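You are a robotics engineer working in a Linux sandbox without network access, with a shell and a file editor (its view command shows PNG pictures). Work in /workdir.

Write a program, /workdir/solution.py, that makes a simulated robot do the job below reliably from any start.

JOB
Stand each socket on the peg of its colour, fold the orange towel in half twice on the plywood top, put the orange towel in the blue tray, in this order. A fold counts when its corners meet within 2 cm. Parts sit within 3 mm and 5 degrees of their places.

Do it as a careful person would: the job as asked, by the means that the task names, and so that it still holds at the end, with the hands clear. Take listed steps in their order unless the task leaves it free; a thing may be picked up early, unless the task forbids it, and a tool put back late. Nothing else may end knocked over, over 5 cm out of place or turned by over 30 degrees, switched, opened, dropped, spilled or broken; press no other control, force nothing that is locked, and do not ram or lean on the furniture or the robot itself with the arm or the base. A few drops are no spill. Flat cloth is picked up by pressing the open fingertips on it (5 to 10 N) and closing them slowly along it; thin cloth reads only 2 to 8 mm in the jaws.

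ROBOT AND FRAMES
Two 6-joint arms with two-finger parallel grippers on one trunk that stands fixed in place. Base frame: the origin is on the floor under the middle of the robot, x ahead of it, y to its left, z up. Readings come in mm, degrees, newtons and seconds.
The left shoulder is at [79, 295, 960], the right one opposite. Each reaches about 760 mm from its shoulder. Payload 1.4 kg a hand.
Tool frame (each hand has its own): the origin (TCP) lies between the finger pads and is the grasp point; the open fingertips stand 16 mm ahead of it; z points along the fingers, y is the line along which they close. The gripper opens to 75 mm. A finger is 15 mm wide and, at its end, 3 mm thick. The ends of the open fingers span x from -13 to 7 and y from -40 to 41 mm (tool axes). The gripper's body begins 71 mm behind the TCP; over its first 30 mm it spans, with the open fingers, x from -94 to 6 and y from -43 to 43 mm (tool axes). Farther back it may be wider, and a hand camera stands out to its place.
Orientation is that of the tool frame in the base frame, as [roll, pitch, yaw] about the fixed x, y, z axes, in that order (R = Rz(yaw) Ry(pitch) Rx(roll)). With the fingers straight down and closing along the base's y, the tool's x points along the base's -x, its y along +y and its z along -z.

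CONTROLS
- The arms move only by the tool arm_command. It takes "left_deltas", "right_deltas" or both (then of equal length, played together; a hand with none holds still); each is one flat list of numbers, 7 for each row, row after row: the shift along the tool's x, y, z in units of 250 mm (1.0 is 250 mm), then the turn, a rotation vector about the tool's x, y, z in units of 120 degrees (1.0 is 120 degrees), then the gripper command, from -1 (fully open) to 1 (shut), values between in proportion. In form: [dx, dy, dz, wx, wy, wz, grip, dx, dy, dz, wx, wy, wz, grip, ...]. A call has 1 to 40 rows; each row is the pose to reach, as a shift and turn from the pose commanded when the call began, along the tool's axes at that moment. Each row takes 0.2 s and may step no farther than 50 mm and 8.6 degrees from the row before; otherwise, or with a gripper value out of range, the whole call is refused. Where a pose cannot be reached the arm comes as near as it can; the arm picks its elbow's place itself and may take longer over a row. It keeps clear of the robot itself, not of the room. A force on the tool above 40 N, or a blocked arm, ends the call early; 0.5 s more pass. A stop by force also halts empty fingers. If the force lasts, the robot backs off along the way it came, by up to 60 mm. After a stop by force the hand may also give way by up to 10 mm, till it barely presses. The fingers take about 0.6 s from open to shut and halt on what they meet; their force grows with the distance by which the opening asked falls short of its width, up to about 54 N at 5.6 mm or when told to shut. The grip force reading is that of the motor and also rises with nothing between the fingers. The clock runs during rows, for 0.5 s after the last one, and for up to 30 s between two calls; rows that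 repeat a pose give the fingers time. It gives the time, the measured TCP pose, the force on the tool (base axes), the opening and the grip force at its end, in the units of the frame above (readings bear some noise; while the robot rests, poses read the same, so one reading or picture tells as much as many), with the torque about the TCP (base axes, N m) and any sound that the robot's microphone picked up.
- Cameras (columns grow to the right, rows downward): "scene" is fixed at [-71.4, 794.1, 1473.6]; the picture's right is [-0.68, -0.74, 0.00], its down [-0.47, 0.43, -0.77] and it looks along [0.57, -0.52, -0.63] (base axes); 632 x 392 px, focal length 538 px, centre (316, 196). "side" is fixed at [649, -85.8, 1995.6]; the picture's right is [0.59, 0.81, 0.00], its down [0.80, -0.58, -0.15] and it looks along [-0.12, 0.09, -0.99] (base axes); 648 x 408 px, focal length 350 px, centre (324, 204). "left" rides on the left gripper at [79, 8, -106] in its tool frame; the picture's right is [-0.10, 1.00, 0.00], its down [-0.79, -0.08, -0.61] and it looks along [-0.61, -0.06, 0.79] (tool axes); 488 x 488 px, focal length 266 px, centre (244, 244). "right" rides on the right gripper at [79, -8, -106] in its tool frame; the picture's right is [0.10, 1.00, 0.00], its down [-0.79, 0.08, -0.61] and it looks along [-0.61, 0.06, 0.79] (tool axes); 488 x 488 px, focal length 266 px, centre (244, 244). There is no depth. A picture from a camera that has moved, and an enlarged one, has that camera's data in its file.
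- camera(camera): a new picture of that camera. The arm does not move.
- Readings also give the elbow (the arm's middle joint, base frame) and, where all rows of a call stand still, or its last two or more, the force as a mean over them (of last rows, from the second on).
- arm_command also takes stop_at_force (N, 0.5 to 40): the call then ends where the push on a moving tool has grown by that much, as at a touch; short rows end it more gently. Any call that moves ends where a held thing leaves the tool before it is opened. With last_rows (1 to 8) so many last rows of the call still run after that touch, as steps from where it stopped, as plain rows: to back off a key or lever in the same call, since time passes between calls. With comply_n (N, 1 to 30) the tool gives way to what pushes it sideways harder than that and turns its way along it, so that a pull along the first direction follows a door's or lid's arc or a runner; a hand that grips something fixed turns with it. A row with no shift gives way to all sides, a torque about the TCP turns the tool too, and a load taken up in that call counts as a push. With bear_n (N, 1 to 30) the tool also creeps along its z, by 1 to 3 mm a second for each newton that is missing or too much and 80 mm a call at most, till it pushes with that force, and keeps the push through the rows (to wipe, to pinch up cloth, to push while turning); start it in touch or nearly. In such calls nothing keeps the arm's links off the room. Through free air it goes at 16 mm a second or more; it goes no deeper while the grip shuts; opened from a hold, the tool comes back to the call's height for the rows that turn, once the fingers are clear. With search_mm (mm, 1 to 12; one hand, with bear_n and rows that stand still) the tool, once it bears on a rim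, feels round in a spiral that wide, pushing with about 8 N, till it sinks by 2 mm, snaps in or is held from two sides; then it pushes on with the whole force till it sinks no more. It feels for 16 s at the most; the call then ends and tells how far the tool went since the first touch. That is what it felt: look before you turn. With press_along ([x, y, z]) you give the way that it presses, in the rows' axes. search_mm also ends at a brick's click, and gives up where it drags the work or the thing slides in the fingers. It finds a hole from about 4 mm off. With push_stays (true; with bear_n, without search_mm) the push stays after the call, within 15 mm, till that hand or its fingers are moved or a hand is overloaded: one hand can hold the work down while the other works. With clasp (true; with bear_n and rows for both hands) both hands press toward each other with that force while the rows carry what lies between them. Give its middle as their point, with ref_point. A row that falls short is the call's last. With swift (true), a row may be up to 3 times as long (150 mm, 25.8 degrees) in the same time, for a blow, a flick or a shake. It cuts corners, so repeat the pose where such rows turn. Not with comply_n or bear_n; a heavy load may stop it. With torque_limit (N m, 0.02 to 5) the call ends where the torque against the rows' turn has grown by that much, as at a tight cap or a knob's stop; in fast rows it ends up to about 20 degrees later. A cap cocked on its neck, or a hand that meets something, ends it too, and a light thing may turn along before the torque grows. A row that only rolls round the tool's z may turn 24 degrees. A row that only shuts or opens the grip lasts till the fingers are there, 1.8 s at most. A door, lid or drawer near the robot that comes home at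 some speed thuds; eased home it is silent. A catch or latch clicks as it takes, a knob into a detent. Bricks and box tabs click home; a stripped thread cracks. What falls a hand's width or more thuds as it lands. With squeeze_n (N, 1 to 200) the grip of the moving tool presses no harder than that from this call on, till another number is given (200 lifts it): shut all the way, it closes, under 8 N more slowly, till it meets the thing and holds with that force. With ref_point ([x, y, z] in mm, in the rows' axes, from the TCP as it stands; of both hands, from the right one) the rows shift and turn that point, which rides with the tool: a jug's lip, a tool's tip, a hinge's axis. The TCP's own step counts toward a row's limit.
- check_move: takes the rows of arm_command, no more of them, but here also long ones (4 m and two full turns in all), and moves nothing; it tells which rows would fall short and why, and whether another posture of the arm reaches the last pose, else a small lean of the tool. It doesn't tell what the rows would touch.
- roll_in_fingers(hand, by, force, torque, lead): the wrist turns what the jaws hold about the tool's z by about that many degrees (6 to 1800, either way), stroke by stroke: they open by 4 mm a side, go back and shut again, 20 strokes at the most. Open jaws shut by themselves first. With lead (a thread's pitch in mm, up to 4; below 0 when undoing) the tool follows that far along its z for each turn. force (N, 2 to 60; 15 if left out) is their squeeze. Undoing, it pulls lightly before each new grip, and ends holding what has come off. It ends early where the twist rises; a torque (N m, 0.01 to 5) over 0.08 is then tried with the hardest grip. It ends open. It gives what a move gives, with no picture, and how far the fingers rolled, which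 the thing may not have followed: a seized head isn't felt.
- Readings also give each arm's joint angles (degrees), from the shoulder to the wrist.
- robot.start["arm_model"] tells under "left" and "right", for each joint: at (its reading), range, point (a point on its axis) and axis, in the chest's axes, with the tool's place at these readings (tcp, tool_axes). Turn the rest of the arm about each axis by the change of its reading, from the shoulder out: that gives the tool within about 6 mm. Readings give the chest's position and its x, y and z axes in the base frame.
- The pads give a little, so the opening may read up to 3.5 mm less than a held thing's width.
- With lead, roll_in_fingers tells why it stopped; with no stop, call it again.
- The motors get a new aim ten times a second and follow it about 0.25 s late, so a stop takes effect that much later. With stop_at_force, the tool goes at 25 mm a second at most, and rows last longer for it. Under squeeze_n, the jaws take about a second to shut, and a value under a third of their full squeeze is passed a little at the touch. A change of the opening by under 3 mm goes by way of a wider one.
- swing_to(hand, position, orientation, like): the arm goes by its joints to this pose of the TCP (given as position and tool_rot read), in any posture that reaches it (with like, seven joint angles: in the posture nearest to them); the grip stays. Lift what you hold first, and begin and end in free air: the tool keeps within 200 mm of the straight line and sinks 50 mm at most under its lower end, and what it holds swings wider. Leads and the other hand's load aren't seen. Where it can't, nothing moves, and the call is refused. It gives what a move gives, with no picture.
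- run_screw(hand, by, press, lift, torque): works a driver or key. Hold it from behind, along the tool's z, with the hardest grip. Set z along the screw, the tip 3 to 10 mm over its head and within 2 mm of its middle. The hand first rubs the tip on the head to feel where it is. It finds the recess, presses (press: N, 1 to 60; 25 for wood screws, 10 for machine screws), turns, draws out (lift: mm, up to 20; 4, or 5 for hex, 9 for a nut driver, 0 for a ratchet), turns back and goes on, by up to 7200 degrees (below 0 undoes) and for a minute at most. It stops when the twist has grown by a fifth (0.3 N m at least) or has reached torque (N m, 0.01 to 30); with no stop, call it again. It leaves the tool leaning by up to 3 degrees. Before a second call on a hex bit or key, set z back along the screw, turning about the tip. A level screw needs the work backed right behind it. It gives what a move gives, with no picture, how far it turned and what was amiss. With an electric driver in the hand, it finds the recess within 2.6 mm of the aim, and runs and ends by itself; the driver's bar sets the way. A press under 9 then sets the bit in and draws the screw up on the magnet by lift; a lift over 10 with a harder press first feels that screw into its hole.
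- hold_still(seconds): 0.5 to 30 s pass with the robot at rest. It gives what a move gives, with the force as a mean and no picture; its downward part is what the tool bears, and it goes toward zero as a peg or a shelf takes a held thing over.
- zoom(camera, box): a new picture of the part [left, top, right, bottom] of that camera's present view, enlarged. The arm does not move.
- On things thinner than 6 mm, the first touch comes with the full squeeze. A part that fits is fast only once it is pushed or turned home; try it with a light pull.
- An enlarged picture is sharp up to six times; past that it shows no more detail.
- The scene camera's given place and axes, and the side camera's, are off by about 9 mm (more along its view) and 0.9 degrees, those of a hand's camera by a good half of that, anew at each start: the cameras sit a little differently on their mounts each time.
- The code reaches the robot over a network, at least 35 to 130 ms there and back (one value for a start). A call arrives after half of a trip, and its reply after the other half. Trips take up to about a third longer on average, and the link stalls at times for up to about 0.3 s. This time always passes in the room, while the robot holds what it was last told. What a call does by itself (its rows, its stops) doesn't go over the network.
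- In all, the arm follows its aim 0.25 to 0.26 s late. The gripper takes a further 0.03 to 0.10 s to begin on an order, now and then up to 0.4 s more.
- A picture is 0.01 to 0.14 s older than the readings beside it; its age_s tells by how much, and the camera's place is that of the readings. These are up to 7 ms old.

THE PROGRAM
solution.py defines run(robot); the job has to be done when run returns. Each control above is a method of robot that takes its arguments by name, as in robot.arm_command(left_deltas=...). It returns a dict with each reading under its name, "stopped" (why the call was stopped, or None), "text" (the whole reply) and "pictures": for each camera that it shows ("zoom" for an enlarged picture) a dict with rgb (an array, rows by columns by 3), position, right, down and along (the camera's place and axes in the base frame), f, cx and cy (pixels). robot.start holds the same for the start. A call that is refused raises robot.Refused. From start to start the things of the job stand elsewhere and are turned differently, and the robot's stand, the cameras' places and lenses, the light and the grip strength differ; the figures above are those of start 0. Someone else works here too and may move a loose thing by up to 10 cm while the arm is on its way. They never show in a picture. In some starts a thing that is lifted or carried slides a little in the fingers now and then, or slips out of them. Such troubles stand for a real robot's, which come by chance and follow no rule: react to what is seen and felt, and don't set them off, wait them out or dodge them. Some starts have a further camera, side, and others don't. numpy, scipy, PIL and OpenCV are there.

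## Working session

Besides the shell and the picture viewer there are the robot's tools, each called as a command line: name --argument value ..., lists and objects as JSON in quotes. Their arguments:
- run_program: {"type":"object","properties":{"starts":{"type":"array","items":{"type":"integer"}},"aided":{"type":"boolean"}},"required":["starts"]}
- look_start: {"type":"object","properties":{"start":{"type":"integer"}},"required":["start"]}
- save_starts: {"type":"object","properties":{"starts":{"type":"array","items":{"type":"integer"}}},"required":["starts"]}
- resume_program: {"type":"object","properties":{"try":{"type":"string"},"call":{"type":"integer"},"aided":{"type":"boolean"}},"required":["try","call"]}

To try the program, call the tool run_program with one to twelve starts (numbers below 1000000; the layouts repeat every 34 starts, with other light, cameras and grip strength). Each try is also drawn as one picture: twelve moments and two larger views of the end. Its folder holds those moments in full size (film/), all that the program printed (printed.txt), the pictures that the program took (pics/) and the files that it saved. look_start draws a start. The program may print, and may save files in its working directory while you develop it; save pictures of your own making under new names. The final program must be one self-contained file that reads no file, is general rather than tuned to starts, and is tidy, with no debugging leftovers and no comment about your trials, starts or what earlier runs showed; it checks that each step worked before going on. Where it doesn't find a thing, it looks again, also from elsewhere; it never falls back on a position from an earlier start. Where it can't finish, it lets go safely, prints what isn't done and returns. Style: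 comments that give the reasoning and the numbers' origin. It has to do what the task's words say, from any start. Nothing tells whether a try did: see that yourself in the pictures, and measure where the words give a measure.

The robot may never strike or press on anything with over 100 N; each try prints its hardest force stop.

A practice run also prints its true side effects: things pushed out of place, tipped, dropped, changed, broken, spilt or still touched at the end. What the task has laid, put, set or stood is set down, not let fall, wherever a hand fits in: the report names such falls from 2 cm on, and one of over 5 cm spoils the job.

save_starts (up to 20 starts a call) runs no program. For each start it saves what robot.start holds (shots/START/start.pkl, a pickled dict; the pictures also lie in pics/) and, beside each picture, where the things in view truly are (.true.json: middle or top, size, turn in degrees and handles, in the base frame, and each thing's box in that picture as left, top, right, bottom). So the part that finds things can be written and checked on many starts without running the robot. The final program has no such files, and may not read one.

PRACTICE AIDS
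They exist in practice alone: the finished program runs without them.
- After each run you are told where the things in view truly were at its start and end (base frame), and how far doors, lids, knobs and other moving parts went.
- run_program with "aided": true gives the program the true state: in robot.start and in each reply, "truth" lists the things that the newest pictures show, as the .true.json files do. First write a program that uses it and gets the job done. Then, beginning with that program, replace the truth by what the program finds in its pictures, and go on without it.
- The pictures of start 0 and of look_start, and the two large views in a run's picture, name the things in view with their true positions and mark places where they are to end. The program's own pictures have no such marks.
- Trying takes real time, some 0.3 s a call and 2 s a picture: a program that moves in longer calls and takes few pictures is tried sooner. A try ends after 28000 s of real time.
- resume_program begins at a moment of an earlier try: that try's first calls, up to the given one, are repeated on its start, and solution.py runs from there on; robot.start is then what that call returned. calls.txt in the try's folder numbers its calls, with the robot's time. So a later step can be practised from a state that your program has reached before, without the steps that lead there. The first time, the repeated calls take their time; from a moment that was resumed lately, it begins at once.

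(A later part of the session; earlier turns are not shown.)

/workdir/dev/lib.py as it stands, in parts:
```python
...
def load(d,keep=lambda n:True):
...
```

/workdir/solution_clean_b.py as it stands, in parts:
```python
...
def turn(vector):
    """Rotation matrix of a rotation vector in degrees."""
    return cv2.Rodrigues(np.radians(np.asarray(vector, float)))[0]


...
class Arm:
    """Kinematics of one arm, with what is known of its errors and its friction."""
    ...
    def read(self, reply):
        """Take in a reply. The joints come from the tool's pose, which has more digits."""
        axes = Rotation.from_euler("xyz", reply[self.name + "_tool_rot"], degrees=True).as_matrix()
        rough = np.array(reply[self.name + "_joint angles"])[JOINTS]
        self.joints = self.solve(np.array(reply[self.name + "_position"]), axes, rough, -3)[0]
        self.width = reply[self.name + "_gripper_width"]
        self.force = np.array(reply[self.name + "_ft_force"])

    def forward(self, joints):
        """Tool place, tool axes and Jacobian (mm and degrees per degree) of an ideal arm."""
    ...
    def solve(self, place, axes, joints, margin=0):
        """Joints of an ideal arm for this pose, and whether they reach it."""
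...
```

resume_program --try "029_start253" --call 103

```text
start 253: the program ran to its end; ended at 138 s after 0 calls; force stops 0; side effects: drive socket is still touched; drive socket does not stay where it was left; picture: runs/032_start253/film.png
truly, at the start (base frame, mm): orange banded socket middle [375.0, 99.0, 754.0], turned 15.0 degrees; purple banded socket middle [406.0, 336.0, 754.0], turned 24.0 degrees; yellow banded socket middle [376.0, 149.0, 754.0], turned -79.0 degrees; green banded socket middle [432.0, 279.0, 754.0], turned 164.0 degrees; blue banded socket middle [473.0, 156.0, 754.0], turned -162.0 degrees; red banded socket middle [391.0, 218.0, 754.0], turned 33.0 degrees; white banded socket middle [440.0, 475.0, 754.0], turned -9.0 degrees; orange towel middle [530.0, -85.0, 736.0], its own corners [[350.0, 79.0, 736.0], [395.0, -288.0, 736.0], [710.0, -250.0, 736.0], [664.0, 117.0, 736.0]], 99% lying open; plywood top top [580.0, -70.0, 735.0], turned -90.0 degrees; blue tray top [484.0, -467.0, 739.0], turned -91.0 degrees; socket set leaflet middle [734.0, 335.0, 868.0], turned -90.0 degrees; blue tray middle [484.0, -467.0, 750.0], turned -91.0 degrees
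truly, at the end (base frame, mm): orange banded socket middle [555.0, 378.0, 779.0], turned 57.0 degrees; purple banded socket middle [406.0, 336.0, 754.0], turned 24.0 degrees; yellow banded socket middle [376.0, 149.0, 754.0], turned -79.0 degrees; green banded socket middle [432.0, 279.0, 754.0], turned 164.0 degrees; blue banded socket middle [473.0, 156.0, 754.0], turned -162.0 degrees; red banded socket middle [391.0, 218.0, 754.0], turned 33.0 degrees; white banded socket middle [440.0, 475.0, 754.0], turned -9.0 degrees; orange towel middle [530.0, -85.0, 736.0], its own corners [[350.0, 79.0, 736.0], [395.0, -288.0, 736.0], [710.0, -250.0, 736.0], [664.0, 117.0, 736.0]], 99% lying open; plywood top top [580.0, -70.0, 735.0], turned -90.0 degrees; blue tray top [484.0, -467.0, 739.0], turned -91.0 degrees; socket set leaflet middle [734.0, 335.0, 868.0], turned -90.0 degrees; blue tray middle [484.0, -467.0, 750.0], turned -91.0 degrees
None
t: 138.2
left_position: [556.8, 380.7, 808.5]
left_tool_rot: [178.0, 33.5, -172.5]
left_ft_force: [-1.7, -0.5, 4.5]
left_torque: [-0.07, 0.17, -0.01]
left_gripper_width: 20.4
left_grip_force: 59.6
left_joint angles: [-8.7, 40.1, 0.0, 94.4, 12.0, 91.3, -1.0]
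left_elbow: [248.1, 329.0, 1162.0]
right_position: [279.1, -330.3, 968.9]
right_tool_rot: [180.0, 15.2, -179.7]
right_ft_force: [-0.3, 0.2, 0.1]
right_torque: [0.0, 0.0, -0.03]
right_gripper_width: 74.9
right_grip_force: 0.0
right_joint angles: [-7.9, -15.7, 0.0, 119.9, 60.8, 87.9, -7.9]
right_elbow: [9.0, -293.0, 1214.0]
left joints allow a turn about the tool's z of: [120.0, -120.0]
chest position: [-0.0, -0.0, 960.1]
chest axes: [[1.0, 0.0, 0.0001], [0.0, 1.0, 0.0], [-0.0001, 0.0, 1.0]]
```

resume_program --try "029_start253" --call 61

```text
start 253: the program ran to its end; ended at 82 s after 0 calls; force stops 0; side effects: none; picture: runs/033_start253/film.png
truly, at the start (base frame, mm): orange banded socket middle [375.0, 99.0, 754.0], turned 15.0 degrees; purple banded socket middle [406.0, 336.0, 754.0], turned 24.0 degrees; yellow banded socket middle [376.0, 149.0, 754.0], turned -79.0 degrees; green banded socket middle [432.0, 279.0, 754.0], turned 164.0 degrees; blue banded socket middle [473.0, 156.0, 754.0], turned -162.0 degrees; red banded socket middle [391.0, 218.0, 754.0], turned 33.0 degrees; white banded socket middle [440.0, 475.0, 754.0], turned -9.0 degrees; orange towel middle [530.0, -85.0, 736.0], its own corners [[350.0, 79.0, 736.0], [395.0, -288.0, 736.0], [710.0, -250.0, 736.0], [664.0, 117.0, 736.0]], 99% lying open; plywood top top [580.0, -70.0, 735.0], turned -90.0 degrees; blue tray top [484.0, -467.0, 739.0], turned -91.0 degrees; socket set leaflet middle [734.0, 335.0, 868.0], turned -90.0 degrees; blue tray middle [484.0, -467.0, 750.0], turned -91.0 degrees
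truly, at the end (base frame, mm): orange banded socket middle [375.0, 99.0, 754.0], turned 15.0 degrees; purple banded socket middle [406.0, 336.0, 754.0], turned 24.0 degrees; yellow banded socket middle [376.0, 149.0, 754.0], turned -79.0 degrees; green banded socket middle [432.0, 279.0, 754.0], turned 164.0 degrees; blue banded socket middle [473.0, 156.0, 754.0], turned -162.0 degrees; red banded socket middle [391.0, 218.0, 754.0], turned 33.0 degrees; white banded socket middle [440.0, 475.0, 754.0], turned -9.0 degrees; orange towel middle [530.0, -85.0, 736.0], its own corners [[350.0, 79.0, 736.0], [395.0, -288.0, 736.0], [710.0, -250.0, 736.0], [664.0, 117.0, 736.0]], 99% lying open; plywood top top [580.0, -70.0, 735.0], turned -90.0 degrees; blue tray top [484.0, -467.0, 739.0], turned -91.0 degrees; blue tray middle [484.0, -467.0, 750.0], turned -91.0 degrees
None
t: 81.6
left_position: [425.4, -33.5, 884.5]
left_tool_rot: [-179.9, 10.5, 154.9]
left_ft_force: [-6.0, 4.8, -1.0]
left_torque: [-0.09, 0.02, -0.04]
left_gripper_width: 74.9
left_grip_force: 0.1
left_joint angles: [42.0, 57.7, 0.0, 39.8, 72.4, 93.0, 16.6]
left_elbow: [241.1, 137.0, 1101.0]
right_position: [279.0, -330.3, 968.7]
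right_tool_rot: [-179.9, 15.1, -179.8]
right_ft_force: [-0.1, 0.2, 0.2]
right_torque: [0.0, 0.01, -0.03]
right_gripper_width: 74.9
right_grip_force: 0.0
right_joint angles: [-7.9, -15.6, 0.0, 119.8, 60.9, 88.0, -7.8]
right_elbow: [9.0, -293.0, 1214.0]
left joints allow a turn about the tool's z of: [140.0, -100.0]
chest position: [0.1, -0.0, 960.1]
chest axes: [[1.0, 0.0, 0.0], [0.0, 1.0, 0.0], [0.0, 0.0, 1.0]]
```

```bash
cd /workdir; cat > solution.py <<'E'
def run(robot):
    s = robot.start
    print(s.get("stopped"), s.get("left_ft_force"), s.get("right_ft_force"), s.get("left_joint angles"))
E
```

```text
(no output)
```

resume_program --try "029_start253" --call 81

```text
start 253: the program ran to its end; ended at 104 s after 0 calls; force stops 0; side effects: none; picture: runs/034_start253/film.png
truly, at the start (base frame, mm): orange banded socket middle [375.0, 99.0, 754.0], turned 15.0 degrees; purple banded socket middle [406.0, 336.0, 754.0], turned 24.0 degrees; yellow banded socket middle [376.0, 149.0, 754.0], turned -79.0 degrees; green banded socket middle [432.0, 279.0, 754.0], turned 164.0 degrees; blue banded socket middle [473.0, 156.0, 754.0], turned -162.0 degrees; red banded socket middle [391.0, 218.0, 754.0], turned 33.0 degrees; white banded socket middle [440.0, 475.0, 754.0], turned -9.0 degrees; orange towel middle [530.0, -85.0, 736.0], its own corners [[350.0, 79.0, 736.0], [395.0, -288.0, 736.0], [710.0, -250.0, 736.0], [664.0, 117.0, 736.0]], 99% lying open; plywood top top [580.0, -70.0, 735.0], turned -90.0 degrees; blue tray top [484.0, -467.0, 739.0], turned -91.0 degrees; socket set leaflet middle [734.0, 335.0, 868.0], turned -90.0 degrees; blue tray middle [484.0, -467.0, 750.0], turned -91.0 degrees
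truly, at the end (base frame, mm): orange banded socket middle [375.0, 99.0, 754.0], turned 15.0 degrees; purple banded socket middle [406.0, 336.0, 754.0], turned 24.0 degrees; green banded socket middle [432.0, 279.0, 754.0], turned 164.0 degrees; blue banded socket middle [473.0, 156.0, 754.0], turned -162.0 degrees; red banded socket middle [391.0, 218.0, 754.0], turned 33.0 degrees; white banded socket middle [440.0, 475.0, 754.0], turned -9.0 degrees; orange towel middle [530.0, -85.0, 736.0], its own corners [[350.0, 79.0, 736.0], [395.0, -288.0, 736.0], [710.0, -250.0, 736.0], [664.0, 117.0, 736.0]], 99% lying open; plywood top top [580.0, -70.0, 735.0], turned -90.0 degrees; blue tray top [484.0, -467.0, 739.0], turned -91.0 degrees; socket set leaflet middle [734.0, 335.0, 868.0], turned -90.0 degrees; blue tray middle [484.0, -467.0, 750.0], turned -91.0 degrees
None [-8.5, -1.2, -2.3] [-0.1, 0.2, 0.1] [-2.2, 53.3, 0.0, 44.4, 71.3, 89.2, 40.5]
```

resume_program --try "029_start253" --call 50

```text
start 253: the program ran to its end; ended at 66 s after 0 calls; force stops 0; side effects: none; picture: runs/035_start253/film.png
truly, at the start (base frame, mm): orange banded socket middle [375.0, 99.0, 754.0], turned 15.0 degrees; purple banded socket middle [406.0, 336.0, 754.0], turned 24.0 degrees; yellow banded socket middle [376.0, 149.0, 754.0], turned -79.0 degrees; green banded socket middle [432.0, 279.0, 754.0], turned 164.0 degrees; blue banded socket middle [473.0, 156.0, 754.0], turned -162.0 degrees; red banded socket middle [391.0, 218.0, 754.0], turned 33.0 degrees; white banded socket middle [440.0, 475.0, 754.0], turned -9.0 degrees; orange towel middle [530.0, -85.0, 736.0], its own corners [[350.0, 79.0, 736.0], [395.0, -288.0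, 736.0], [710.0, -250.0, 736.0], [664.0, 117.0, 736.0]], 99% lying open; plywood top top [580.0, -70.0, 735.0], turned -90.0 degrees; blue tray top [484.0, -467.0, 739.0], turned -91.0 degrees; socket set leaflet middle [734.0, 335.0, 868.0], turned -90.0 degrees; blue tray middle [484.0, -467.0, 750.0], turned -91.0 degrees
truly, at the end (base frame, mm): orange banded socket middle [375.0, 99.0, 754.0], turned 15.0 degrees; purple banded socket middle [406.0, 336.0, 754.0], turned 24.0 degrees; yellow banded socket middle [376.0, 149.0, 754.0], turned -79.0 degrees; green banded socket middle [432.0, 279.0, 754.0], turned 164.0 degrees; blue banded socket middle [473.0, 156.0, 754.0], turned -162.0 degrees; red banded socket middle [391.0, 218.0, 754.0], turned 33.0 degrees; white banded socket middle [440.0, 475.0, 754.0], turned -9.0 degrees; orange towel middle [530.0, -85.0, 736.0], its own corners [[350.0, 79.0, 736.0], [395.0, -288.0, 736.0], [710.0, -250.0, 736.0], [664.0, 117.0, 736.0]], 99% lying open; plywood top top [580.0, -70.0, 735.0], turned -90.0 degrees; blue tray top [484.0, -467.0, 739.0], turned -91.0 degrees; socket set leaflet middle [734.0, 335.0, 868.0], turned -90.0 degrees; blue tray middle [484.0, -467.0, 750.0], turned -91.0 degrees
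None [-8.3, -1.3, -2.3] [0.0, 0.2, 0.2] [-2.2, 54.3, 0.0, 42.3, 70.6, 89.4, 40.4]
```

resume_program --try "029_start253" --call 306

```text
start 253: the program ran to its end; ended at 451 s after 0 calls; force stops 0; side effects: shop towel is still touched; picture: runs/036_start253/film.png
truly, at the start (base frame, mm): orange banded socket middle [375.0, 99.0, 754.0], turned 15.0 degrees; purple banded socket middle [406.0, 336.0, 754.0], turned 24.0 degrees; yellow banded socket middle [376.0, 149.0, 754.0], turned -79.0 degrees; green banded socket middle [432.0, 279.0, 754.0], turned 164.0 degrees; blue banded socket middle [473.0, 156.0, 754.0], turned -162.0 degrees; red banded socket middle [391.0, 218.0, 754.0], turned 33.0 degrees; white banded socket middle [440.0, 475.0, 754.0], turned -9.0 degrees; orange towel middle [530.0, -85.0, 736.0], its own corners [[350.0, 79.0, 736.0], [395.0, -288.0, 736.0], [710.0, -250.0, 736.0], [664.0, 117.0, 736.0]], 99% lying open; plywood top top [580.0, -70.0, 735.0], turned -90.0 degrees; blue tray top [484.0, -467.0, 739.0], turned -91.0 degrees; socket set leaflet middle [734.0, 335.0, 868.0], turned -90.0 degrees; blue tray middle [484.0, -467.0, 750.0], turned -91.0 degrees
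truly, at the end (base frame, mm): orange banded socket middle [554.0, 378.0, 766.0], turned 57.0 degrees; purple banded socket middle [553.0, 345.0, 766.0], turned 15.0 degrees; yellow banded socket middle [554.0, 309.0, 766.0], turned -52.0 degrees; green banded socket middle [554.0, 272.0, 766.0], turned 166.0 degrees; blue banded socket middle [554.0, 234.0, 766.0], turned -150.0 degrees; red banded socket middle [554.0, 195.0, 766.0], turned 46.0 degrees; white banded socket middle [554.0, 152.0, 766.0], turned -47.0 degrees; orange towel middle [427.0, 9.0, 742.0], its own corners [[505.0, 94.0, 737.0], [503.0, 96.0, 738.0], [508.0, 90.0, 741.0], [503.0, 95.0, 736.0]], 25% lying open; plywood top top [580.0, -70.0, 735.0], turned -90.0 degrees; blue tray top [484.0, -467.0, 739.0], turned -91.0 degrees; blue tray middle [484.0, -467.0, 750.0], turned -91.0 degrees
None [0.9, -0.6, 1.2] [1.1, -0.9, 0.3] [-11.1, -23.9, 0.0, 123.5, 56.9, 88.1, -11.2]
```

```bash
cd /workdir; sed -n 1480,1777p solution_clean_b.py
```

```text
        self.sides = self.whole = None  # near, right, far and left side: as last seen, and unfolded

    def outline_of(self, guess, mask_of, z, offsets):
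        """Look straight along the table at a thing, and again if it was not in the middle."""
        rig, arm = self.rig, self.rig.right
        arm.grip = grip_for(75)
        for _ in range(3):
            swing = -bearing(guess - arm.base)
            views = [rig.look_at(arm, guess + offset * X, 340 + abs(offset), 0, swing, above=22)
                     for offset in offsets]
            outline = footprint(views, mask_of, z)[0]
            if outline is None or length(middle_of(outline) - guess) < 35:
                break
            guess = middle_of(outline)
        return outline

    def survey(self, offsets=(0,)):
        """The towel's corners: near left, near right, far right, far left."""
        outline = self.outline_of(self.middle, cloth_mask, TABLE + 2, offsets)
        if outline is None:
            guess = find_roughly(self.rig, self.rig.right, cloth_mask, TOWEL_AREA / 4, "towel")
            outline = self.outline_of(guess, cloth_mask, TABLE + 2, offsets)
        if outline is None:
            raise Trouble("the towel is out of the hand camera's sight")
        self.middle, corners = middle_of(outline), quadrangle(outline)
        corners = np.roll(corners, -np.argmax(corners @ (Y - X)), 0)
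        self.sides = length(corners - np.roll(corners, -1, 0))
        return corners

    def confirm(self, shares, slack):
        """Check that the sides have shrunk to these shares of the whole towel's."""
        for offsets in (0,), (40,), (-40,):
            corners = self.survey(offsets)
            if (abs(self.sides - np.tile(shares, 2) * self.whole) < np.tile(slack, 2)).all():
                return corners
        raise Trouble("the towel's corners do not meet")

    def glide(self, hands, forward, way, step):
        """Move fingertips, {arm: (spot, axes)}, through (mm forward of the spot, mm high)."""
        return self.rig.follow({arm: [tip_pose(arm, at_height(spot + ahead * forward, TABLE + height), axes)
                                      for ahead, height in way] for arm, (spot, axes) in hands.items()}, step)

    def carry(self, hands, forward, way, step):
        """Glide with the cloth. A pleat that settles in the jaws stops a call, so then go on."""
        for _ in range(3):
            stopped = self.glide(hands, forward, way, step)
            if min(arm.width for arm in hands) < LAYER / 2:
                raise Trouble("the towel has slipped from the fingers")
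            if not stopped:
                return
            done = min((tip_of(arm) - spot) @ forward for arm, (spot, _) in hands.items())
            way = [point for point in way[:-1] if point[0] > done] + [way[-1]]
        raise Trouble(stopped)

    def release(self, arm, opening):
        self.rig.open_to({arm: opening}, 4)
        self.glide({arm: (tip_of(arm), arm.pose()[1])}, X, [(0, 85)], 15)

    def fold_over(self, hands, corners, forward, arc, pile=0, doubt=0):
        """Lay the held edge on the opposite one, which lies `pile` mm thick.

        Each hand aims by the corner under it as its own camera shows it, so its errors
        cancel. Of a corner's shift, the share `doubt` is put down to the camera, up to
        10 mm. The pleat is opened short of the edge, and the rear finger unrolls it.
        """
        across = np.cross(Z, forward)
        seen = {}
        for way in arc, [(-40, 40 + pile)], [(-75, 80)]:
            self.carry(hands, forward, way, 15)
            for arm in set(hands) - set(seen):
                outward = unit(forward + np.sign((corners[arm] - hands[arm][0]) @ across) * across)
                corner = corner_near(self.rig.look(arm), corners[arm], outward, 60)
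                if corner is not None:
                    seen[arm] = corner - np.clip((corner - corners[arm]) * doubt, -10, 10)
            if len(seen) == len(hands):
                break
        else:
            raise Trouble("the towel's far corners cannot be made out")
        hands = {arm: (spot + seen[arm] - corners[arm], axes) for arm, (spot, axes) in hands.items()}
        corners.update(seen)
        self.carry(hands, forward, [(-12, 28 + pile), (0, 8 + pile)], 9)
        self.rig.open_to({arm: 26 for arm in hands}, 2)
        self.glide(hands, forward, [(50, 8 + pile)], 10)
        self.glide(hands, forward, [(55, 40), (30, 100)], 20)

    def pinch_near_corner(self, arm, guess, ahead, axes):
        """Pinch the near edge, one finger on the wood. Gives the corner as this hand's
        camera places it and the pinch's distance from it along the edge, or None.

        A pleat leaves a crease, so it is made away from the corner where the arms have room.
        """
        outward = arm.side * np.cross(Z, ahead)
        for inset, newtons in (55, 6), (35, 8), (20, 10):
            corner = corner_near(self.rig.look(arm), guess, unit(outward - ahead))
            if corner is not None:
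                tip = corner + (FIRST_SPAN / 2 - ON_WOOD) * ahead - inset * outward
                if pinch(self.rig, arm, tip, axes, FIRST_SPAN, newtons) > 1.5 * LAYER:
                    return corner, inset
                self.release(arm, FIRST_SPAN)
                guess = corner
            self.glide({arm: (guess - (2 * inset - 60) * outward, axes)}, ahead, [(10, 105)], 25)
        return None

    def take_near_edge(self):
        """Lift the near edge in both hands. Gives the edge's least x, and for each hand how
        far off its camera saw the corner and how far from the corner it holds."""
        rig = self.rig
        for _ in range(3):
            corners = self.survey((70, -70))
            ahead = unit(corners[2] + corners[3] - corners[0] - corners[1])
            hands, holds = {}, {}
            for arm, corner in zip(rig.arms, corners):
                arm.grip = grip_for(FIRST_SPAN)
                hands[arm] = corner - 25 * arm.side * np.cross(Z, ahead), facing_in(arm, bearing(ahead))
            self.glide(hands, ahead, [(15, 75)], 35)
            for arm, guess in zip(rig.arms, corners):
                held = self.pinch_near_corner(arm, guess, ahead, hands[arm][1])
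                if not held:
                    break
                holds[arm] = held[0] - guess, held[1]
            else:
                self.carry({arm: (tip_of(arm), hands[arm][1]) for arm in hands}, ahead, [(0, 20)], 10)
                return corners[:, 0].min(), holds
            for arm in holds:           # the towel may have been moved, so begin anew
                self.release(arm, FIRST_SPAN)
            rig.rest(rig.left)
        raise Trouble("the hands get no hold of the towel")

    def first_fold(self):
        rig = self.rig
        near, holds = self.take_near_edge()
        self.whole = self.sides
        # Drawing the towel in smooths it, squares it to the table and brings it within reach.
        far = np.array([max(near + 150, 445), self.middle[1] + 5, TABLE + 1])
        hands, far_corners = {}, {}
        for arm, (camera_off, inset) in holds.items():
            far_corners[arm] = far + camera_off + arm.side * (self.whole[0] / 2 + 1) * Y
            # The top layer goes 3 mm to the left: where it overhangs the right edge, the
            # next pinch would catch little of the layer below.
            lay = [ON_WOOD + 1 - FIRST_SPAN, 3 - (inset - 2) * arm.side, 0]
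            hands[arm] = far_corners[arm] + lay, facing_in(arm, 0)
        self.carry(hands, X, [(-180, 135)], 15)
        self.fold_over(hands, far_corners, X, [(-121, 125), (-39, 60)])
        rig.rest(rig.left)
        self.middle = at_height(sum(far_corners.values()) / 2 - self.whole[1] / 4 * X, TABLE)
        return self.confirm((1, .5), (35, 16))

    def lies_at(self, corner, left):
        """Whether there is still cloth on the table just inside this far right corner."""
        view, ahead = self.rig.look(self.rig.right), np.cross(left, Z)
        points = [corner + a * left - b * ahead for a in (15, 25, 35) for b in (10, 18, 26)]
        return view.sample(cloth_mask(view).astype(np.float32), view.project(points)).mean() > .5

    def take_right_edge(self, corners):
        """Lift both layers of the right edge. Gives the hand, the far corner and the way left.

        A finger on the cloth would drag the top layer alone. So the hand is tilted by
        4 degrees, the two layers' height over its span. It then bears on the outer finger,
        which pushes both edges up against the inner one.
        """
        rig, arm = self.rig, self.rig.right
        for inset, drift in (90, 0), (75, 20), (100, 25):       # a drift pushes the edges farther
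            left = unit(corners[0] + corners[3] - corners[1] - corners[2])
            ahead = np.cross(left, Z)
            axes, arm.grip = hand_axes(bearing(ahead), 0), grip_for(SECOND_SPAN)
            self.glide({arm: (corners[2] + 10 * left, axes)}, ahead, [(10 + drift, 85)], 35)
            corner = corner_near(rig.look(arm), corners[2], unit(ahead - left))
            if corner is not None:
                tip = corner + (SECOND_SPAN / 2 - ON_WOOD - 1) * left - inset * ahead
                thickness = pinch(rig, arm, tip, turn(4 * ahead) @ axes, SECOND_SPAN, 7, drift * left)
                hand = {arm: (tip_of(arm), axes)}
                if thickness > 1.5 * LAYER:
                    self.glide(hand, left, [(0, 20), (15, 35)], 10)
                    self.glide(hand, left, [(60, 85)], 15)
                    if arm.width > LAYER and not self.lies_at(corner, left):
                        return hand, corner, left
                # Lay back what was lifted, and stroke the pleat out toward the edge.
                self.glide(hand, left, [(15, 25), (5, 10)], 10)
                rig.open_to({arm: 18}, 2)
                self.glide({arm: (corner - inset * ahead, axes)}, left, [(-10, 8), (-10, 85)], 10)
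            corners = self.survey()
        raise Trouble("the hand gets no hold of both layers")

    def second_fold(self, corners):
        arm = self.rig.right
        hand, corner, left = self.take_right_edge(corners)
        (spot, axes), ahead = hand[arm], np.cross(left, Z)
        target = {arm: corner + (self.whole[0] - 4) * left}
        # The pleat unrolls by 35 mm; the rest of the span went into pushing the edges inward.
        hand = {arm: (target[arm] + ((spot - corner) @ ahead + 1) * ahead - 35 * left, axes)}
        # This corner lies 19 cm ahead of the camera, so an error in its height shows mainly in x.
        self.fold_over(hand, target, left, [(-147, 100), (-62, 65)], pile=5, doubt=(.9, .2, 0))
        self.middle = at_height(target[arm] - self.whole[1] / 4 * ahead - self.whole[0] / 4 * left, TABLE)
        self.confirm((.5, .5), (20, 30))

    def find_tray(self, guess):
        """The tray's middle, its axes (x across, y toward the robot's left) and half sizes."""
        outline = self.outline_of(guess, tray_mask, TABLE + TRAY_RIM, (50, -50))
        if outline is None:
            raise Trouble("the tray is out of the hand camera's sight")
        centre, _, yaw = cv2.minAreaRect(outline[:, :2].astype(np.float32))
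        axes = turn(wrap(yaw, 90) * Z)
        return at_height(centre, TABLE), axes, np.ptp(outline @ axes, axis=0)[:2] / 2

    def take_folded_edge(self, corners, tray):
        """Grip all layers at the second fold. Gives the hand's axes relative to the towel."""
        rig, arm = self.rig, self.rig.right
        for attempt in range(4):
            edge, ahead = (corners[1] + corners[2]) / 2, unit(corners[2] - corners[1])
            left = np.cross(Z, ahead)
            if attempt < 2 and outside(tray, edge) > 40:
                body = edge + np.array([a * ahead - b * left for a in (-20, 40, 100) for b in (90, 150)])
                thickness = scoop(rig, arm, edge, left, 64 if outside(tray, body).min() > 0 else 40)
                hold = hand_axes(0, 0)
            else:
                thickness = pinch(rig, arm, edge + 7 * left, hand_axes(bearing(ahead) + 90, 0), 55, 7)
                hold = hand_axes(90, 0)
            if thickness > (1.5 if attempt else 2.5) * LAYER:
                return ahead, hold
            self.release(arm, 45)
            corners = self.survey()
        raise Trouble("the hand gets no hold of the folded towel")

    def draw_in(self, corners, tray):
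        """Draw the towel over the tray's rim by its folded edge. Lifted clear, it would hang
        and tuck its layers under when set down."""
        arm, (centre, frame, _) = self.rig.right, tray
        ahead, hold = self.take_folded_edge(corners, tray)
        spot, inlet = tip_of(arm), -frame[:, 1]
        # At a far tray, the near side of it spares the hand some of its lean.
        away = at_height(centre + 62 * inlet - arm.base, 0)
        hand = {arm: (centre - np.clip((length(away) - 520) / 5, 0, 25) * unit(away), frame @ hold)}
        try:
            self.carry({arm: (spot, turn(bearing(ahead) * Z) @ hold)}, np.cross(ahead, Z), [(0, 30), (15, 60)], 15)
            self.carry(hand, inlet, [(np.clip((spot - centre) @ inlet + 60, -170, -50), 60), (-40, 60)], 15)
            self.carry(hand, inlet, [(35, 45), (65, 18)], 12)
        except Trouble as trouble:      # it can be taken up again where it lies
            print(f"Setback: {trouble}.")
        self.middle = at_height(tip_of(arm) - 70 * inlet, TABLE)
        self.rig.open_to({arm: 40}, 2)
        self.glide({arm: (tip_of(arm), frame @ hold)}, -X, [(0, 40), (25, 100)], 15)

    def to_tray(self):
        rig = self.rig
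        rig.rest(rig.right)
        guess = find_roughly(rig, rig.right, tray_mask, TRAY_AREA, "tray")
        for tries_left in 3, 2, 1, 0:
            tray = self.find_tray(guess)
            guess, corners = tray[0], self.survey()
            if outside(tray, corners).max() < 5:        # a raised edge seems to lie farther out
                break
            if not tries_left:
                raise Trouble("the towel does not lie wholly in the tray")
            self.draw_in(corners, tray)
        self.confirm((.5, .5), (20, 30))


def outside(tray, points):
    """How far points lie outside the tray's rim; below zero inside it."""
    centre, axes, half = tray
    return (abs((points - centre) @ axes)[..., :2] - half).max(-1)


# ---------------------------------------------------------------- the job

def withdraw(rig):
    """Lower any cloth that is still held, let go of it, and take both hands clear."""
    holding = [arm for arm in rig.arms if arm.grip == grip_for(0)]
    if holding:
        rig.follow({arm: [(arm.pose()[0] - max(tip_of(arm)[2] - TABLE - TRAY_RIM, 0) * Z, arm.pose()[1])]
                    for arm in holding}, 10, False)
        rig.open_to({arm: 45 for arm in holding}, 4)
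    for arm in rig.arms:
        place, axes = arm.pose()
        rig.follow({arm: [(at_height(place, max(place[2], TABLE + 110)), axes), rig.rest_pose(arm)]})


def run(robot):
    rig = Rig(robot)
    undone = ["the sockets on their pegs", "the first fold", "the second fold", "the towel in the tray"]
    try:
        rig.rest(*rig.arms)
        Sockets(rig, rig.left, get_ready(rig, rig.left)[0]).run()
        undone.pop(0)
        rig.rest(rig.left)
        towel = Towel(rig, get_ready(rig, rig.right)[1])
        corners = towel.first_fold()
        undone.pop(0)
        towel.second_fold(corners)
        undone.pop(0)
        towel.to_tray()
        print("The job is done.")
    except Exception as trouble:        # whatever it was, the hands still have to let go
        print(f"Stopped: {trouble}. Not done: {', '.join(undone)}.")
    try:
        withdraw(rig)
    except (Trouble, robot.Refused) as trouble:
        print(f"The hands may not be clear: {trouble}.")
```

```bash
cd /workdir; python - <<'E'
import json,glob,pickle,numpy as np,importlib.util
np.set_printoptions(precision=0,suppress=True,linewidth=200)
spec=importlib.util.spec_from_file_location('s','solution_clean_b.py'); S=importlib.util.module_from_spec(spec); spec.loader.exec_module(S)
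start,L=pickle.load(open('runs/030_start253/log.pkl','rb'))
arms={n:S.Arm(start,n) for n in('left','right')}
out={}
for r in ('029','030'):
  calls=[l.split() for l in open(f'runs/{r}_start253/calls.txt')]
  pc=[int(c[0]) for c in calls if c[3] in('camera','zoom')]
  fs=[f for f in sorted(glob.glob(f'runs/{r}_start253/pics/*.json')) if '/000_' not in f]
  out[r]=[]
  for n,f in zip(pc,fs):
    if 'scene' in f or 'side' in f: continue
    right=n>(219 if r=='029' else 206)
    if not(right or ('zoom' in f and n<66)): continue
    arm=arms['right' if right else 'left']
    j=json.load(open(f)); 
    A=np.array([j[k] for k in('right','down','along')]).T; R=S.Rotation.from_matrix(A@arm.lens_axes.T).as_matrix()
    p=np.array(j['position'])-R@arm.lens
    out[r].append(f"{n} {p}")
print(len(fs),len(pc))
a=out['029'];b=out['030']; b=b[:4]+['']*3+b[4:]
for x,y in zip(a,b): print(x.ljust(28),y)
E
```

```text
96 96
6 [430.   3. 904.]           6 [429.   3. 904.]
8 [426. -32. 879.]           8 [425. -31. 879.]
33 [432.   5. 906.]          39 [431.   5. 906.]
35 [425. -33. 881.]          41 [425. -33. 881.]
60 [429.   4. 906.]          
62 [424. -32. 881.]          
64 [424. -32. 882.]          
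224 [ 410. -145.  900.]      211 [ 410. -144.  900.]
226 [ 446. -159.  880.]      213 [ 448. -158.  880.]
228 [ 436. -189.  977.]      215 [ 434. -190.  978.]
230 [353. -74. 980.]         217 [353. -73. 980.]
232 [ 401. -145. 1023.]      219 [ 401. -145. 1023.]
234 [ 370. -254.  948.]      221 [ 369. -254.  949.]
236 [ 349. -253.  844.]      223 [ 348. -254.  844.]
238 [ 392. -270.  841.]      225 [ 392. -269.  842.]
240 [ 370. -225.  830.]      227 [ 370. -226.  830.]
242 [453. -77. 997.]         229 [453. -76. 997.]
244 [ 362.  -90. 1013.]      231 [ 363.  -89. 1013.]
246 [363.  32. 836.]         233 [363.  33. 834.]
252 [ 410. -258.  824.]      240 [ 405. -260.  825.]
261 [421.  23. 820.]         249 [420.  24. 820.]
262 [ 427. -212.  811.]      250 [ 430. -211.  812.]
269 [388. -89. 959.]         257 [386. -92. 956.]
271 [ 516. -257.  837.]      259 [ 514. -263.  839.]
279 [ 408. -189.  837.]      267 [ 414. -189.  836.]
281 [413.  -4. 818.]         269 [419.  -5. 817.]
287 [366.   1. 948.]         275 [370.  -2. 946.]
291 [ 409. -397.  993.]      279 [ 407. -399.  996.]
293 [ 331. -394. 1004.]      281 [ 329. -395. 1001.]
295 [ 430. -475.  987.]      283 [ 428. -473.  990.]
297 [ 371. -467. 1002.]      285 [ 371. -465. 1002.]
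299 [368.   7. 952.]         287 [373.   3. 952.]
314 [ 428. -473.  987.]      302 [ 428. -470.  987.]
316 [ 373. -467. 1002.]      304 [ 374. -468. 1003.]
318 [ 443. -463.  956.]      306 [ 444. -460.  956.]
320 [ 443. -475.  956.]      308 [ 446. -477.  957.]
```

resume_program --try "029_start253" --call 44

```text
start 253: the program ran to its end; ended at 58 s after 0 calls; force stops 0; side effects: none; picture: runs/037_start253/film.png
truly, at the start (base frame, mm): orange banded socket middle [375.0, 99.0, 754.0], turned 15.0 degrees; purple banded socket middle [406.0, 336.0, 754.0], turned 24.0 degrees; yellow banded socket middle [376.0, 149.0, 754.0], turned -79.0 degrees; green banded socket middle [432.0, 279.0, 754.0], turned 164.0 degrees; blue banded socket middle [473.0, 156.0, 754.0], turned -162.0 degrees; red banded socket middle [391.0, 218.0, 754.0], turned 33.0 degrees; white banded socket middle [440.0, 475.0, 754.0], turned -9.0 degrees; orange towel middle [530.0, -85.0, 736.0], its own corners [[350.0, 79.0, 736.0], [395.0, -288.0, 736.0], [710.0, -250.0, 736.0], [664.0, 117.0, 736.0]], 99% lying open; plywood top top [580.0, -70.0, 735.0], turned -90.0 degrees; blue tray top [484.0, -467.0, 739.0], turned -91.0 degrees; socket set leaflet middle [734.0, 335.0, 868.0], turned -90.0 degrees; blue tray middle [484.0, -467.0, 750.0], turned -91.0 degrees
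truly, at the end (base frame, mm): orange banded socket middle [375.0, 99.0, 754.0], turned 15.0 degrees; purple banded socket middle [406.0, 336.0, 754.0], turned 24.0 degrees; yellow banded socket middle [376.0, 149.0, 754.0], turned -79.0 degrees; green banded socket middle [432.0, 279.0, 754.0], turned 164.0 degrees; blue banded socket middle [473.0, 156.0, 754.0], turned -162.0 degrees; red banded socket middle [391.0, 218.0, 754.0], turned 33.0 degrees; white banded socket middle [440.0, 475.0, 754.0], turned -9.0 degrees; orange towel middle [530.0, -85.0, 736.0], its own corners [[350.0, 79.0, 736.0], [395.0, -288.0, 736.0], [710.0, -250.0, 736.0], [664.0, 117.0, 736.0]], 99% lying open; plywood top top [580.0, -70.0, 735.0], turned -90.0 degrees; blue tray top [484.0, -467.0, 739.0], turned -91.0 degrees; socket set leaflet middle [734.0, 335.0, 868.0], turned -90.0 degrees; blue tray middle [484.0, -467.0, 750.0], turned -91.0 degrees
None [-8.4, 0.5, -2.3] [0.1, 0.3, 0.3] [7.6, 53.5, 0.0, 43.4, 71.0, 90.6, -40.4]
```

resume_program --try "029_start253" --call 73

```text
start 253: the program ran to its end; ended at 95 s after 0 calls; force stops 0; side effects: none; picture: runs/038_start253/film.png
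truly, at the start (base frame, mm): orange banded socket middle [375.0, 99.0, 754.0], turned 15.0 degrees; purple banded socket middle [406.0, 336.0, 754.0], turned 24.0 degrees; yellow banded socket middle [376.0, 149.0, 754.0], turned -79.0 degrees; green banded socket middle [432.0, 279.0, 754.0], turned 164.0 degrees; blue banded socket middle [473.0, 156.0, 754.0], turned -162.0 degrees; red banded socket middle [391.0, 218.0, 754.0], turned 33.0 degrees; white banded socket middle [440.0, 475.0, 754.0], turned -9.0 degrees; orange towel middle [530.0, -85.0, 736.0], its own corners [[350.0, 79.0, 736.0], [395.0, -288.0, 736.0], [710.0, -250.0, 736.0], [664.0, 117.0, 736.0]], 99% lying open; plywood top top [580.0, -70.0, 735.0], turned -90.0 degrees; blue tray top [484.0, -467.0, 739.0], turned -91.0 degrees; socket set leaflet middle [734.0, 335.0, 868.0], turned -90.0 degrees; blue tray middle [484.0, -467.0, 750.0], turned -91.0 degrees
truly, at the end (base frame, mm): orange banded socket middle [375.0, 99.0, 754.0], turned 15.0 degrees; purple banded socket middle [406.0, 336.0, 754.0], turned 24.0 degrees; yellow banded socket middle [376.0, 149.0, 754.0], turned -79.0 degrees; green banded socket middle [432.0, 279.0, 754.0], turned 164.0 degrees; blue banded socket middle [473.0, 156.0, 754.0], turned -162.0 degrees; red banded socket middle [391.0, 218.0, 754.0], turned 33.0 degrees; white banded socket middle [440.0, 475.0, 754.0], turned -9.0 degrees; orange towel middle [530.0, -85.0, 736.0], its own corners [[350.0, 79.0, 736.0], [395.0, -288.0, 736.0], [710.0, -250.0, 736.0], [664.0, 117.0, 736.0]], 99% lying open; plywood top top [580.0, -70.0, 735.0], turned -90.0 degrees; blue tray top [484.0, -467.0, 739.0], turned -91.0 degrees; socket set leaflet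 middle [734.0, 335.0, 868.0], turned -90.0 degrees; blue tray middle [484.0, -467.0, 750.0], turned -91.0 degrees
None [-2.6, -0.1, -0.8] [-0.1, 0.2, 0.2] [7.5, 53.4, 0.0, 43.1, 71.2, 91.1, -40.5]
```

resume_program --try "029_start253" --call 17

```text
start 253: the program ran to its end; ended at 23 s after 0 calls; force stops 0; side effects: none; picture: runs/039_start253/film.png
truly, at the start (base frame, mm): orange banded socket middle [375.0, 99.0, 754.0], turned 15.0 degrees; purple banded socket middle [406.0, 336.0, 754.0], turned 24.0 degrees; yellow banded socket middle [376.0, 149.0, 754.0], turned -79.0 degrees; green banded socket middle [432.0, 279.0, 754.0], turned 164.0 degrees; blue banded socket middle [473.0, 156.0, 754.0], turned -162.0 degrees; red banded socket middle [391.0, 218.0, 754.0], turned 33.0 degrees; white banded socket middle [440.0, 475.0, 754.0], turned -9.0 degrees; orange towel middle [530.0, -85.0, 736.0], its own corners [[350.0, 79.0, 736.0], [395.0, -288.0, 736.0], [710.0, -250.0, 736.0], [664.0, 117.0, 736.0]], 99% lying open; plywood top top [580.0, -70.0, 735.0], turned -90.0 degrees; blue tray top [484.0, -467.0, 739.0], turned -91.0 degrees; socket set leaflet middle [734.0, 335.0, 868.0], turned -90.0 degrees; blue tray middle [484.0, -467.0, 750.0], turned -91.0 degrees
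truly, at the end (base frame, mm): orange banded socket middle [375.0, 99.0, 754.0], turned 15.0 degrees; purple banded socket middle [406.0, 336.0, 754.0], turned 24.0 degrees; yellow banded socket middle [376.0, 149.0, 754.0], turned -79.0 degrees; green banded socket middle [432.0, 279.0, 754.0], turned 164.0 degrees; blue banded socket middle [473.0, 156.0, 754.0], turned -162.0 degrees; red banded socket middle [391.0, 218.0, 754.0], turned 33.0 degrees; white banded socket middle [440.0, 475.0, 754.0], turned -9.0 degrees; orange towel middle [530.0, -85.0, 736.0], its own corners [[350.0, 79.0, 736.0], [395.0, -288.0, 736.0], [710.0, -250.0, 736.0], [664.0, 117.0, 736.0]], 99% lying open; plywood top top [580.0, -70.0, 735.0], turned -90.0 degrees; blue tray top [484.0, -467.0, 739.0], turned -91.0 degrees; socket set leaflet middle [734.0, 335.0, 868.0], turned -90.0 degrees; blue tray middle [484.0, -467.0, 750.0], turned -91.0 degrees
None [-8.4, 0.5, -2.5] [0.5, 0.4, 0.5] [7.6, 53.9, 0.0, 43.1, 70.9, 90.8, -40.2]
```

resume_program --try "029_start253" --call 23

```text
start 253: the program ran to its end; ended at 31 s after 0 calls; force stops 0; side effects: none; picture: runs/040_start253/film.png
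truly, at the start (base frame, mm): orange banded socket middle [375.0, 99.0, 754.0], turned 15.0 degrees; purple banded socket middle [406.0, 336.0, 754.0], turned 24.0 degrees; yellow banded socket middle [376.0, 149.0, 754.0], turned -79.0 degrees; green banded socket middle [432.0, 279.0, 754.0], turned 164.0 degrees; blue banded socket middle [473.0, 156.0, 754.0], turned -162.0 degrees; red banded socket middle [391.0, 218.0, 754.0], turned 33.0 degrees; white banded socket middle [440.0, 475.0, 754.0], turned -9.0 degrees; orange towel middle [530.0, -85.0, 736.0], its own corners [[350.0, 79.0, 736.0], [395.0, -288.0, 736.0], [710.0, -250.0, 736.0], [664.0, 117.0, 736.0]], 99% lying open; plywood top top [580.0, -70.0, 735.0], turned -90.0 degrees; blue tray top [484.0, -467.0, 739.0], turned -91.0 degrees; socket set leaflet middle [734.0, 335.0, 868.0], turned -90.0 degrees; blue tray middle [484.0, -467.0, 750.0], turned -91.0 degrees
truly, at the end (base frame, mm): orange banded socket middle [375.0, 99.0, 754.0], turned 15.0 degrees; purple banded socket middle [406.0, 336.0, 754.0], turned 24.0 degrees; yellow banded socket middle [376.0, 149.0, 754.0], turned -79.0 degrees; green banded socket middle [432.0, 279.0, 754.0], turned 164.0 degrees; blue banded socket middle [473.0, 156.0, 754.0], turned -162.0 degrees; red banded socket middle [391.0, 218.0, 754.0], turned 33.0 degrees; white banded socket middle [440.0, 475.0, 754.0], turned -9.0 degrees; orange towel middle [530.0, -85.0, 736.0], its own corners [[350.0, 79.0, 736.0], [395.0, -288.0, 736.0], [710.0, -250.0, 736.0], [664.0, 117.0, 736.0]], 99% lying open; plywood top top [580.0, -70.0, 735.0], turned -90.0 degrees; blue tray top [484.0, -467.0, 739.0], turned -91.0 degrees; socket set leaflet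 middle [734.0, 335.0, 868.0], turned -90.0 degrees; blue tray middle [484.0, -467.0, 750.0], turned -91.0 degrees
None [-8.7, -1.2, -2.5] [0.4, 0.4, 0.5] [-2.3, 53.6, 0.0, 43.6, 71.0, 89.3, 40.3]
```

```bash
cd /workdir; cp solution_clean_b.py solution.py; cat > dev/wrist.py <<'E'
import pickle,glob,sys,numpy as np,importlib.util
from multiprocessing import Pool
np.set_printoptions(precision=1,suppress=True,linewidth=200)
spec=importlib.util.spec_from_file_location('s','/workdir/solution_clean_b.py'); S=importlib.util.module_from_spec(spec); spec.loader.exec_module(S)
def one(d):
    try:
        start,L=pickle.load(open(d+'/log.pkl','rb')); C=pickle.load(open(d+'/calls.pkl','rb'))
    except Exception: return []
    out=[]
    for name in('left','right'):
        arm=S.Arm(start,name); E=[l['errors'] for l in L if l['arm']==name]
        if not E: continue
        err=E[-1]
        p,R=arm.forward(arm.joints)[:2]; q=arm.joints
        for n,k,kw,r in C:
            if k!='arm_command': continue
            got=np.array(r[name+'_joint angles'])[S.JOINTS]
            if name+'_deltas' in kw:
                row=np.array(kw[name+'_deltas'])[-7:]
                p,R=p+R@row[:3]*250,R@S.turn(row[3:6]*120)
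                q=arm.solve(p,R,got,-10)[0]
                out.append((d[-12:],name,n,got,got-q,err[3],np.linalg.norm(r[name+'_ft_force']),bool(r['stopped'])))
            if r['stopped']:
                arm.read(r); p,R=arm.forward(arm.joints)[:2]
    return out
ds=sorted(sum([glob.glob(f'/workdir/runs/{a}_*') for a in sys.argv[1:]],[]))
with Pool(4) as P: R=sum(P.map(one,ds),[])
print(len(R),'moves')
hi=[r for r in R if r[3][3]+r[5]>76 and (abs(r[3][5])>20 or r[4][3]<-2.2) or (r[4][3]<-2.6 and r[3][3]>55) or r[6]>22]
for r in hi: print(r[0],r[1][0],r[2],r[3][[1,2,3,5]],'lag',r[4][1:4],'off %.1f F %.0f'%r[5:7],'STOP'*r[7])
print('offsets',np.sort(np.array(list({(r[0],r[1]):r[5] for r in R}.values())))[[0,1,2,3,-4,-3,-2,-1]])
E
python dev/wrist.py 024 025 030 | head -50
```

```text
4764 moves
024_start209 r 284 [29.6 56.5 79.6 32.3] lag [ 0.3  0.9 -0.6] off 5.3 F 3 
024_start209 r 288 [23.1 69.  70.9 39.8] lag [ 0.9 -0.4 -0.7] off 5.3 F 6 
024_start209 r 313 [38.8 56.5 75.  40. ] lag [-0.8  0.8 -0.7] off 5.3 F 5 
024_start209 r 335 [ 45.4  39.9  71.5 -22.5] lag [-0.8  0.4 -0.6] off 5.3 F 6 
024_start209 r 345 [48.2 41.  76.3 54.1] lag [-0.2 -0.6  0.2] off 5.3 F 6 
024_start210 r 167 [37.6 47.1 82.5 29.5] lag [ 1.1  0.2 -0.4] off -0.8 F 1 
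024_start210 r 224 [ 27.9  66.   78.1 -20.8] lag [ 0.8  0.  -0.5] off -0.8 F 2 
024_start210 r 242 [ 45.   39.3  82.7 -21.2] lag [ 0.9  1.2 -0.8] off -0.8 F 2 
024_start211 r 353 [39.  59.6 78.3 31.3] lag [ 0.7  0.3 -1.1] off -1.3 F 4 
024_start211 r 365 [40.9 56.6 79.6 30.8] lag [-1.   0.7 -0.8] off -1.3 F 4 
024_start212 r 161 [31.6 53.6 82.9 31.1] lag [ 0.8 -0.2 -0.1] off 2.9 F 3 
024_start212 r 186 [38.2 57.7 76.7 35.9] lag [-1.1  0.7 -0.8] off 2.9 F 6 
024_start212 r 204 [51.6 35.2 83.6 46.8] lag [ 1.6 -0.2 -0.4] off 2.9 F 8 
024_start212 r 216 [44.4 49.4 74.2 50.4] lag [-0.8  0.6 -0.5] off 2.9 F 8 
024_start213 r 216 [43.2 49.8 79.4 56.2] lag [-0.7  0.2 -0.2] off 1.6 F 10 
024_start213 r 234 [48.4 45.3 75.3 70.9] lag [ 0.7  0.7 -0.4] off 1.6 F 8 
024_start213 r 242 [53.9 36.5 78.6 69.3] lag [-0.7  0.1 -0. ] off 1.6 F 5 
024_start214 r 158 [45.2 37.7 82.3 34.6] lag [-0.5 -0.1  0.1] off -1.4 F 2 
024_start214 r 211 [ 40.1  48.4  79.  -23.9] lag [-1.   1.  -0.8] off -1.4 F 4 
024_start215 r 190 [20.4 72.5 78.5 55. ] lag [ 0.9 -0.6 -0.4] off 0.5 F 6 
024_start215 r 215 [37.1 58.3 80.5 48.8] lag [-0.7  0.5 -0.4] off 0.5 F 5 
024_start215 r 233 [43.8 48.3 78.6 61.1] lag [ 0.8 -0.1 -0.7] off 0.5 F 6 
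024_start215 r 241 [44.8 47.3 79.6 60.7] lag [-0.8  0.8 -0.6] off 0.5 F 6 
024_start216 r 207 [43.6 49.3 81.2 47.1] lag [ 0.6  1.1 -1. ] off -3.8 F 6 
024_start216 r 225 [71.2 33.  80.6 32. ] lag [ 0.8 -1.   0.3] off -3.8 F 5 
024_start217 r 171 [16.5 77.5 81.1 26.1] lag [ 0.8 -0.2 -0.7] off 0.5 F 3 
024_start217 r 214 [38.1 60.1 80.8 39.4] lag [ 1.1  0.5 -0.8] off 0.5 F 5 
024_start217 r 220 [ 27.9  65.1  82.4 -31.2] lag [ 0.8 -0.  -0.6] off 0.5 F 1 
024_start217 r 222 [38.6 59.7 81.3 39.5] lag [-0.8  0.5 -0.4] off 0.5 F 5 
024_start217 r 237 [ 60.3  43.3  76.3 -20.2] lag [ 1.2 -0.2 -0.3] off 0.5 F 2 
024_start217 r 240 [ 29.7  62.5  83.1 -27.8] lag [ 1.8 -1.2 -0. ] off 0.5 F 6 
024_start217 r 242 [ 44.3  49.8  81.4 -25.6] lag [-0.4  0.3 -0. ] off 0.5 F 7 
024_start217 r 244 [ 44.8  48.6  81.7 -26.6] lag [-0.7  0.7 -0.3] off 0.5 F 5 
024_start218 r 174 [26.5 64.7 80.7 24.3] lag [ 0.8 -0.  -0.9] off -0.7 F 2 
024_start218 r 199 [36.2 63.  77.5 29.8] lag [ 0.7  0.4 -0.5] off -0.7 F 5 
024_start218 r 217 [41.1 55.8 77.  40.1] lag [ 1.2 -0.5 -0.5] off -0.7 F 4 
024_start218 r 222 [ 45.9  38.9  82.6 -22.5] lag [-0.3 -0.2 -0.1] off -0.7 F 9 
024_start218 r 226 [45.9 46.9 81.  41.7] lag [-1.   0.8 -0.5] off -0.7 F 9 
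024_start218 r 241 [ 43.7  42.7  80.6 -22.1] lag [ 1.5 -0.3 -0.2] off -0.7 F 2 
024_start218 r 247 [ 48.2  43.1  80.4 -20.8] lag [-0.2 -0.5  0.2] off -0.7 F 3 
024_start219 l 14 [ 55.7  39.8  69.5 -39.9] lag [-0.5  0.3 -5.6] off 9.2 F 11 
024_start219 l 22 [55.4 40.1 69.4 40. ] lag [-1.2  2.  -6.5] off 9.2 F 10 
024_start219 l 40 [ 55.1  41.4  70.1 -40.2] lag [-1.3  2.3 -5.3] off 9.2 F 6 
024_start219 l 46 [55.9 40.2 69.2 40.5] lag [-0.8  2.  -6.6] off 9.2 F 8 
024_start219 l 64 [ 54.7  41.9  70.5 -40. ] lag [-0.8  1.1 -3.9] off 9.2 F 9 
024_start219 l 70 [53.9 43.3 70.8 40.4] lag [-1.6  2.6 -3.5] off 9.2 F 9 
024_start219 r 256 [41.1 43.3 78.5 26.6] lag [-0.6  0.3 -0.3] off -0.5 F 8 
024_start219 r 258 [27.1 62.  83.1 24.3] lag [ 1.  -0.6 -0.4] off -0.5 F 5 
024_start219 r 283 [33.4 64.9 77.9 28. ] lag [ 0.9 -0.3  0.2] off -0.5 F 3 Exception ignored on flushing sys.stdout:
BrokenPipeError: [Errno 32] Broken pipe
```

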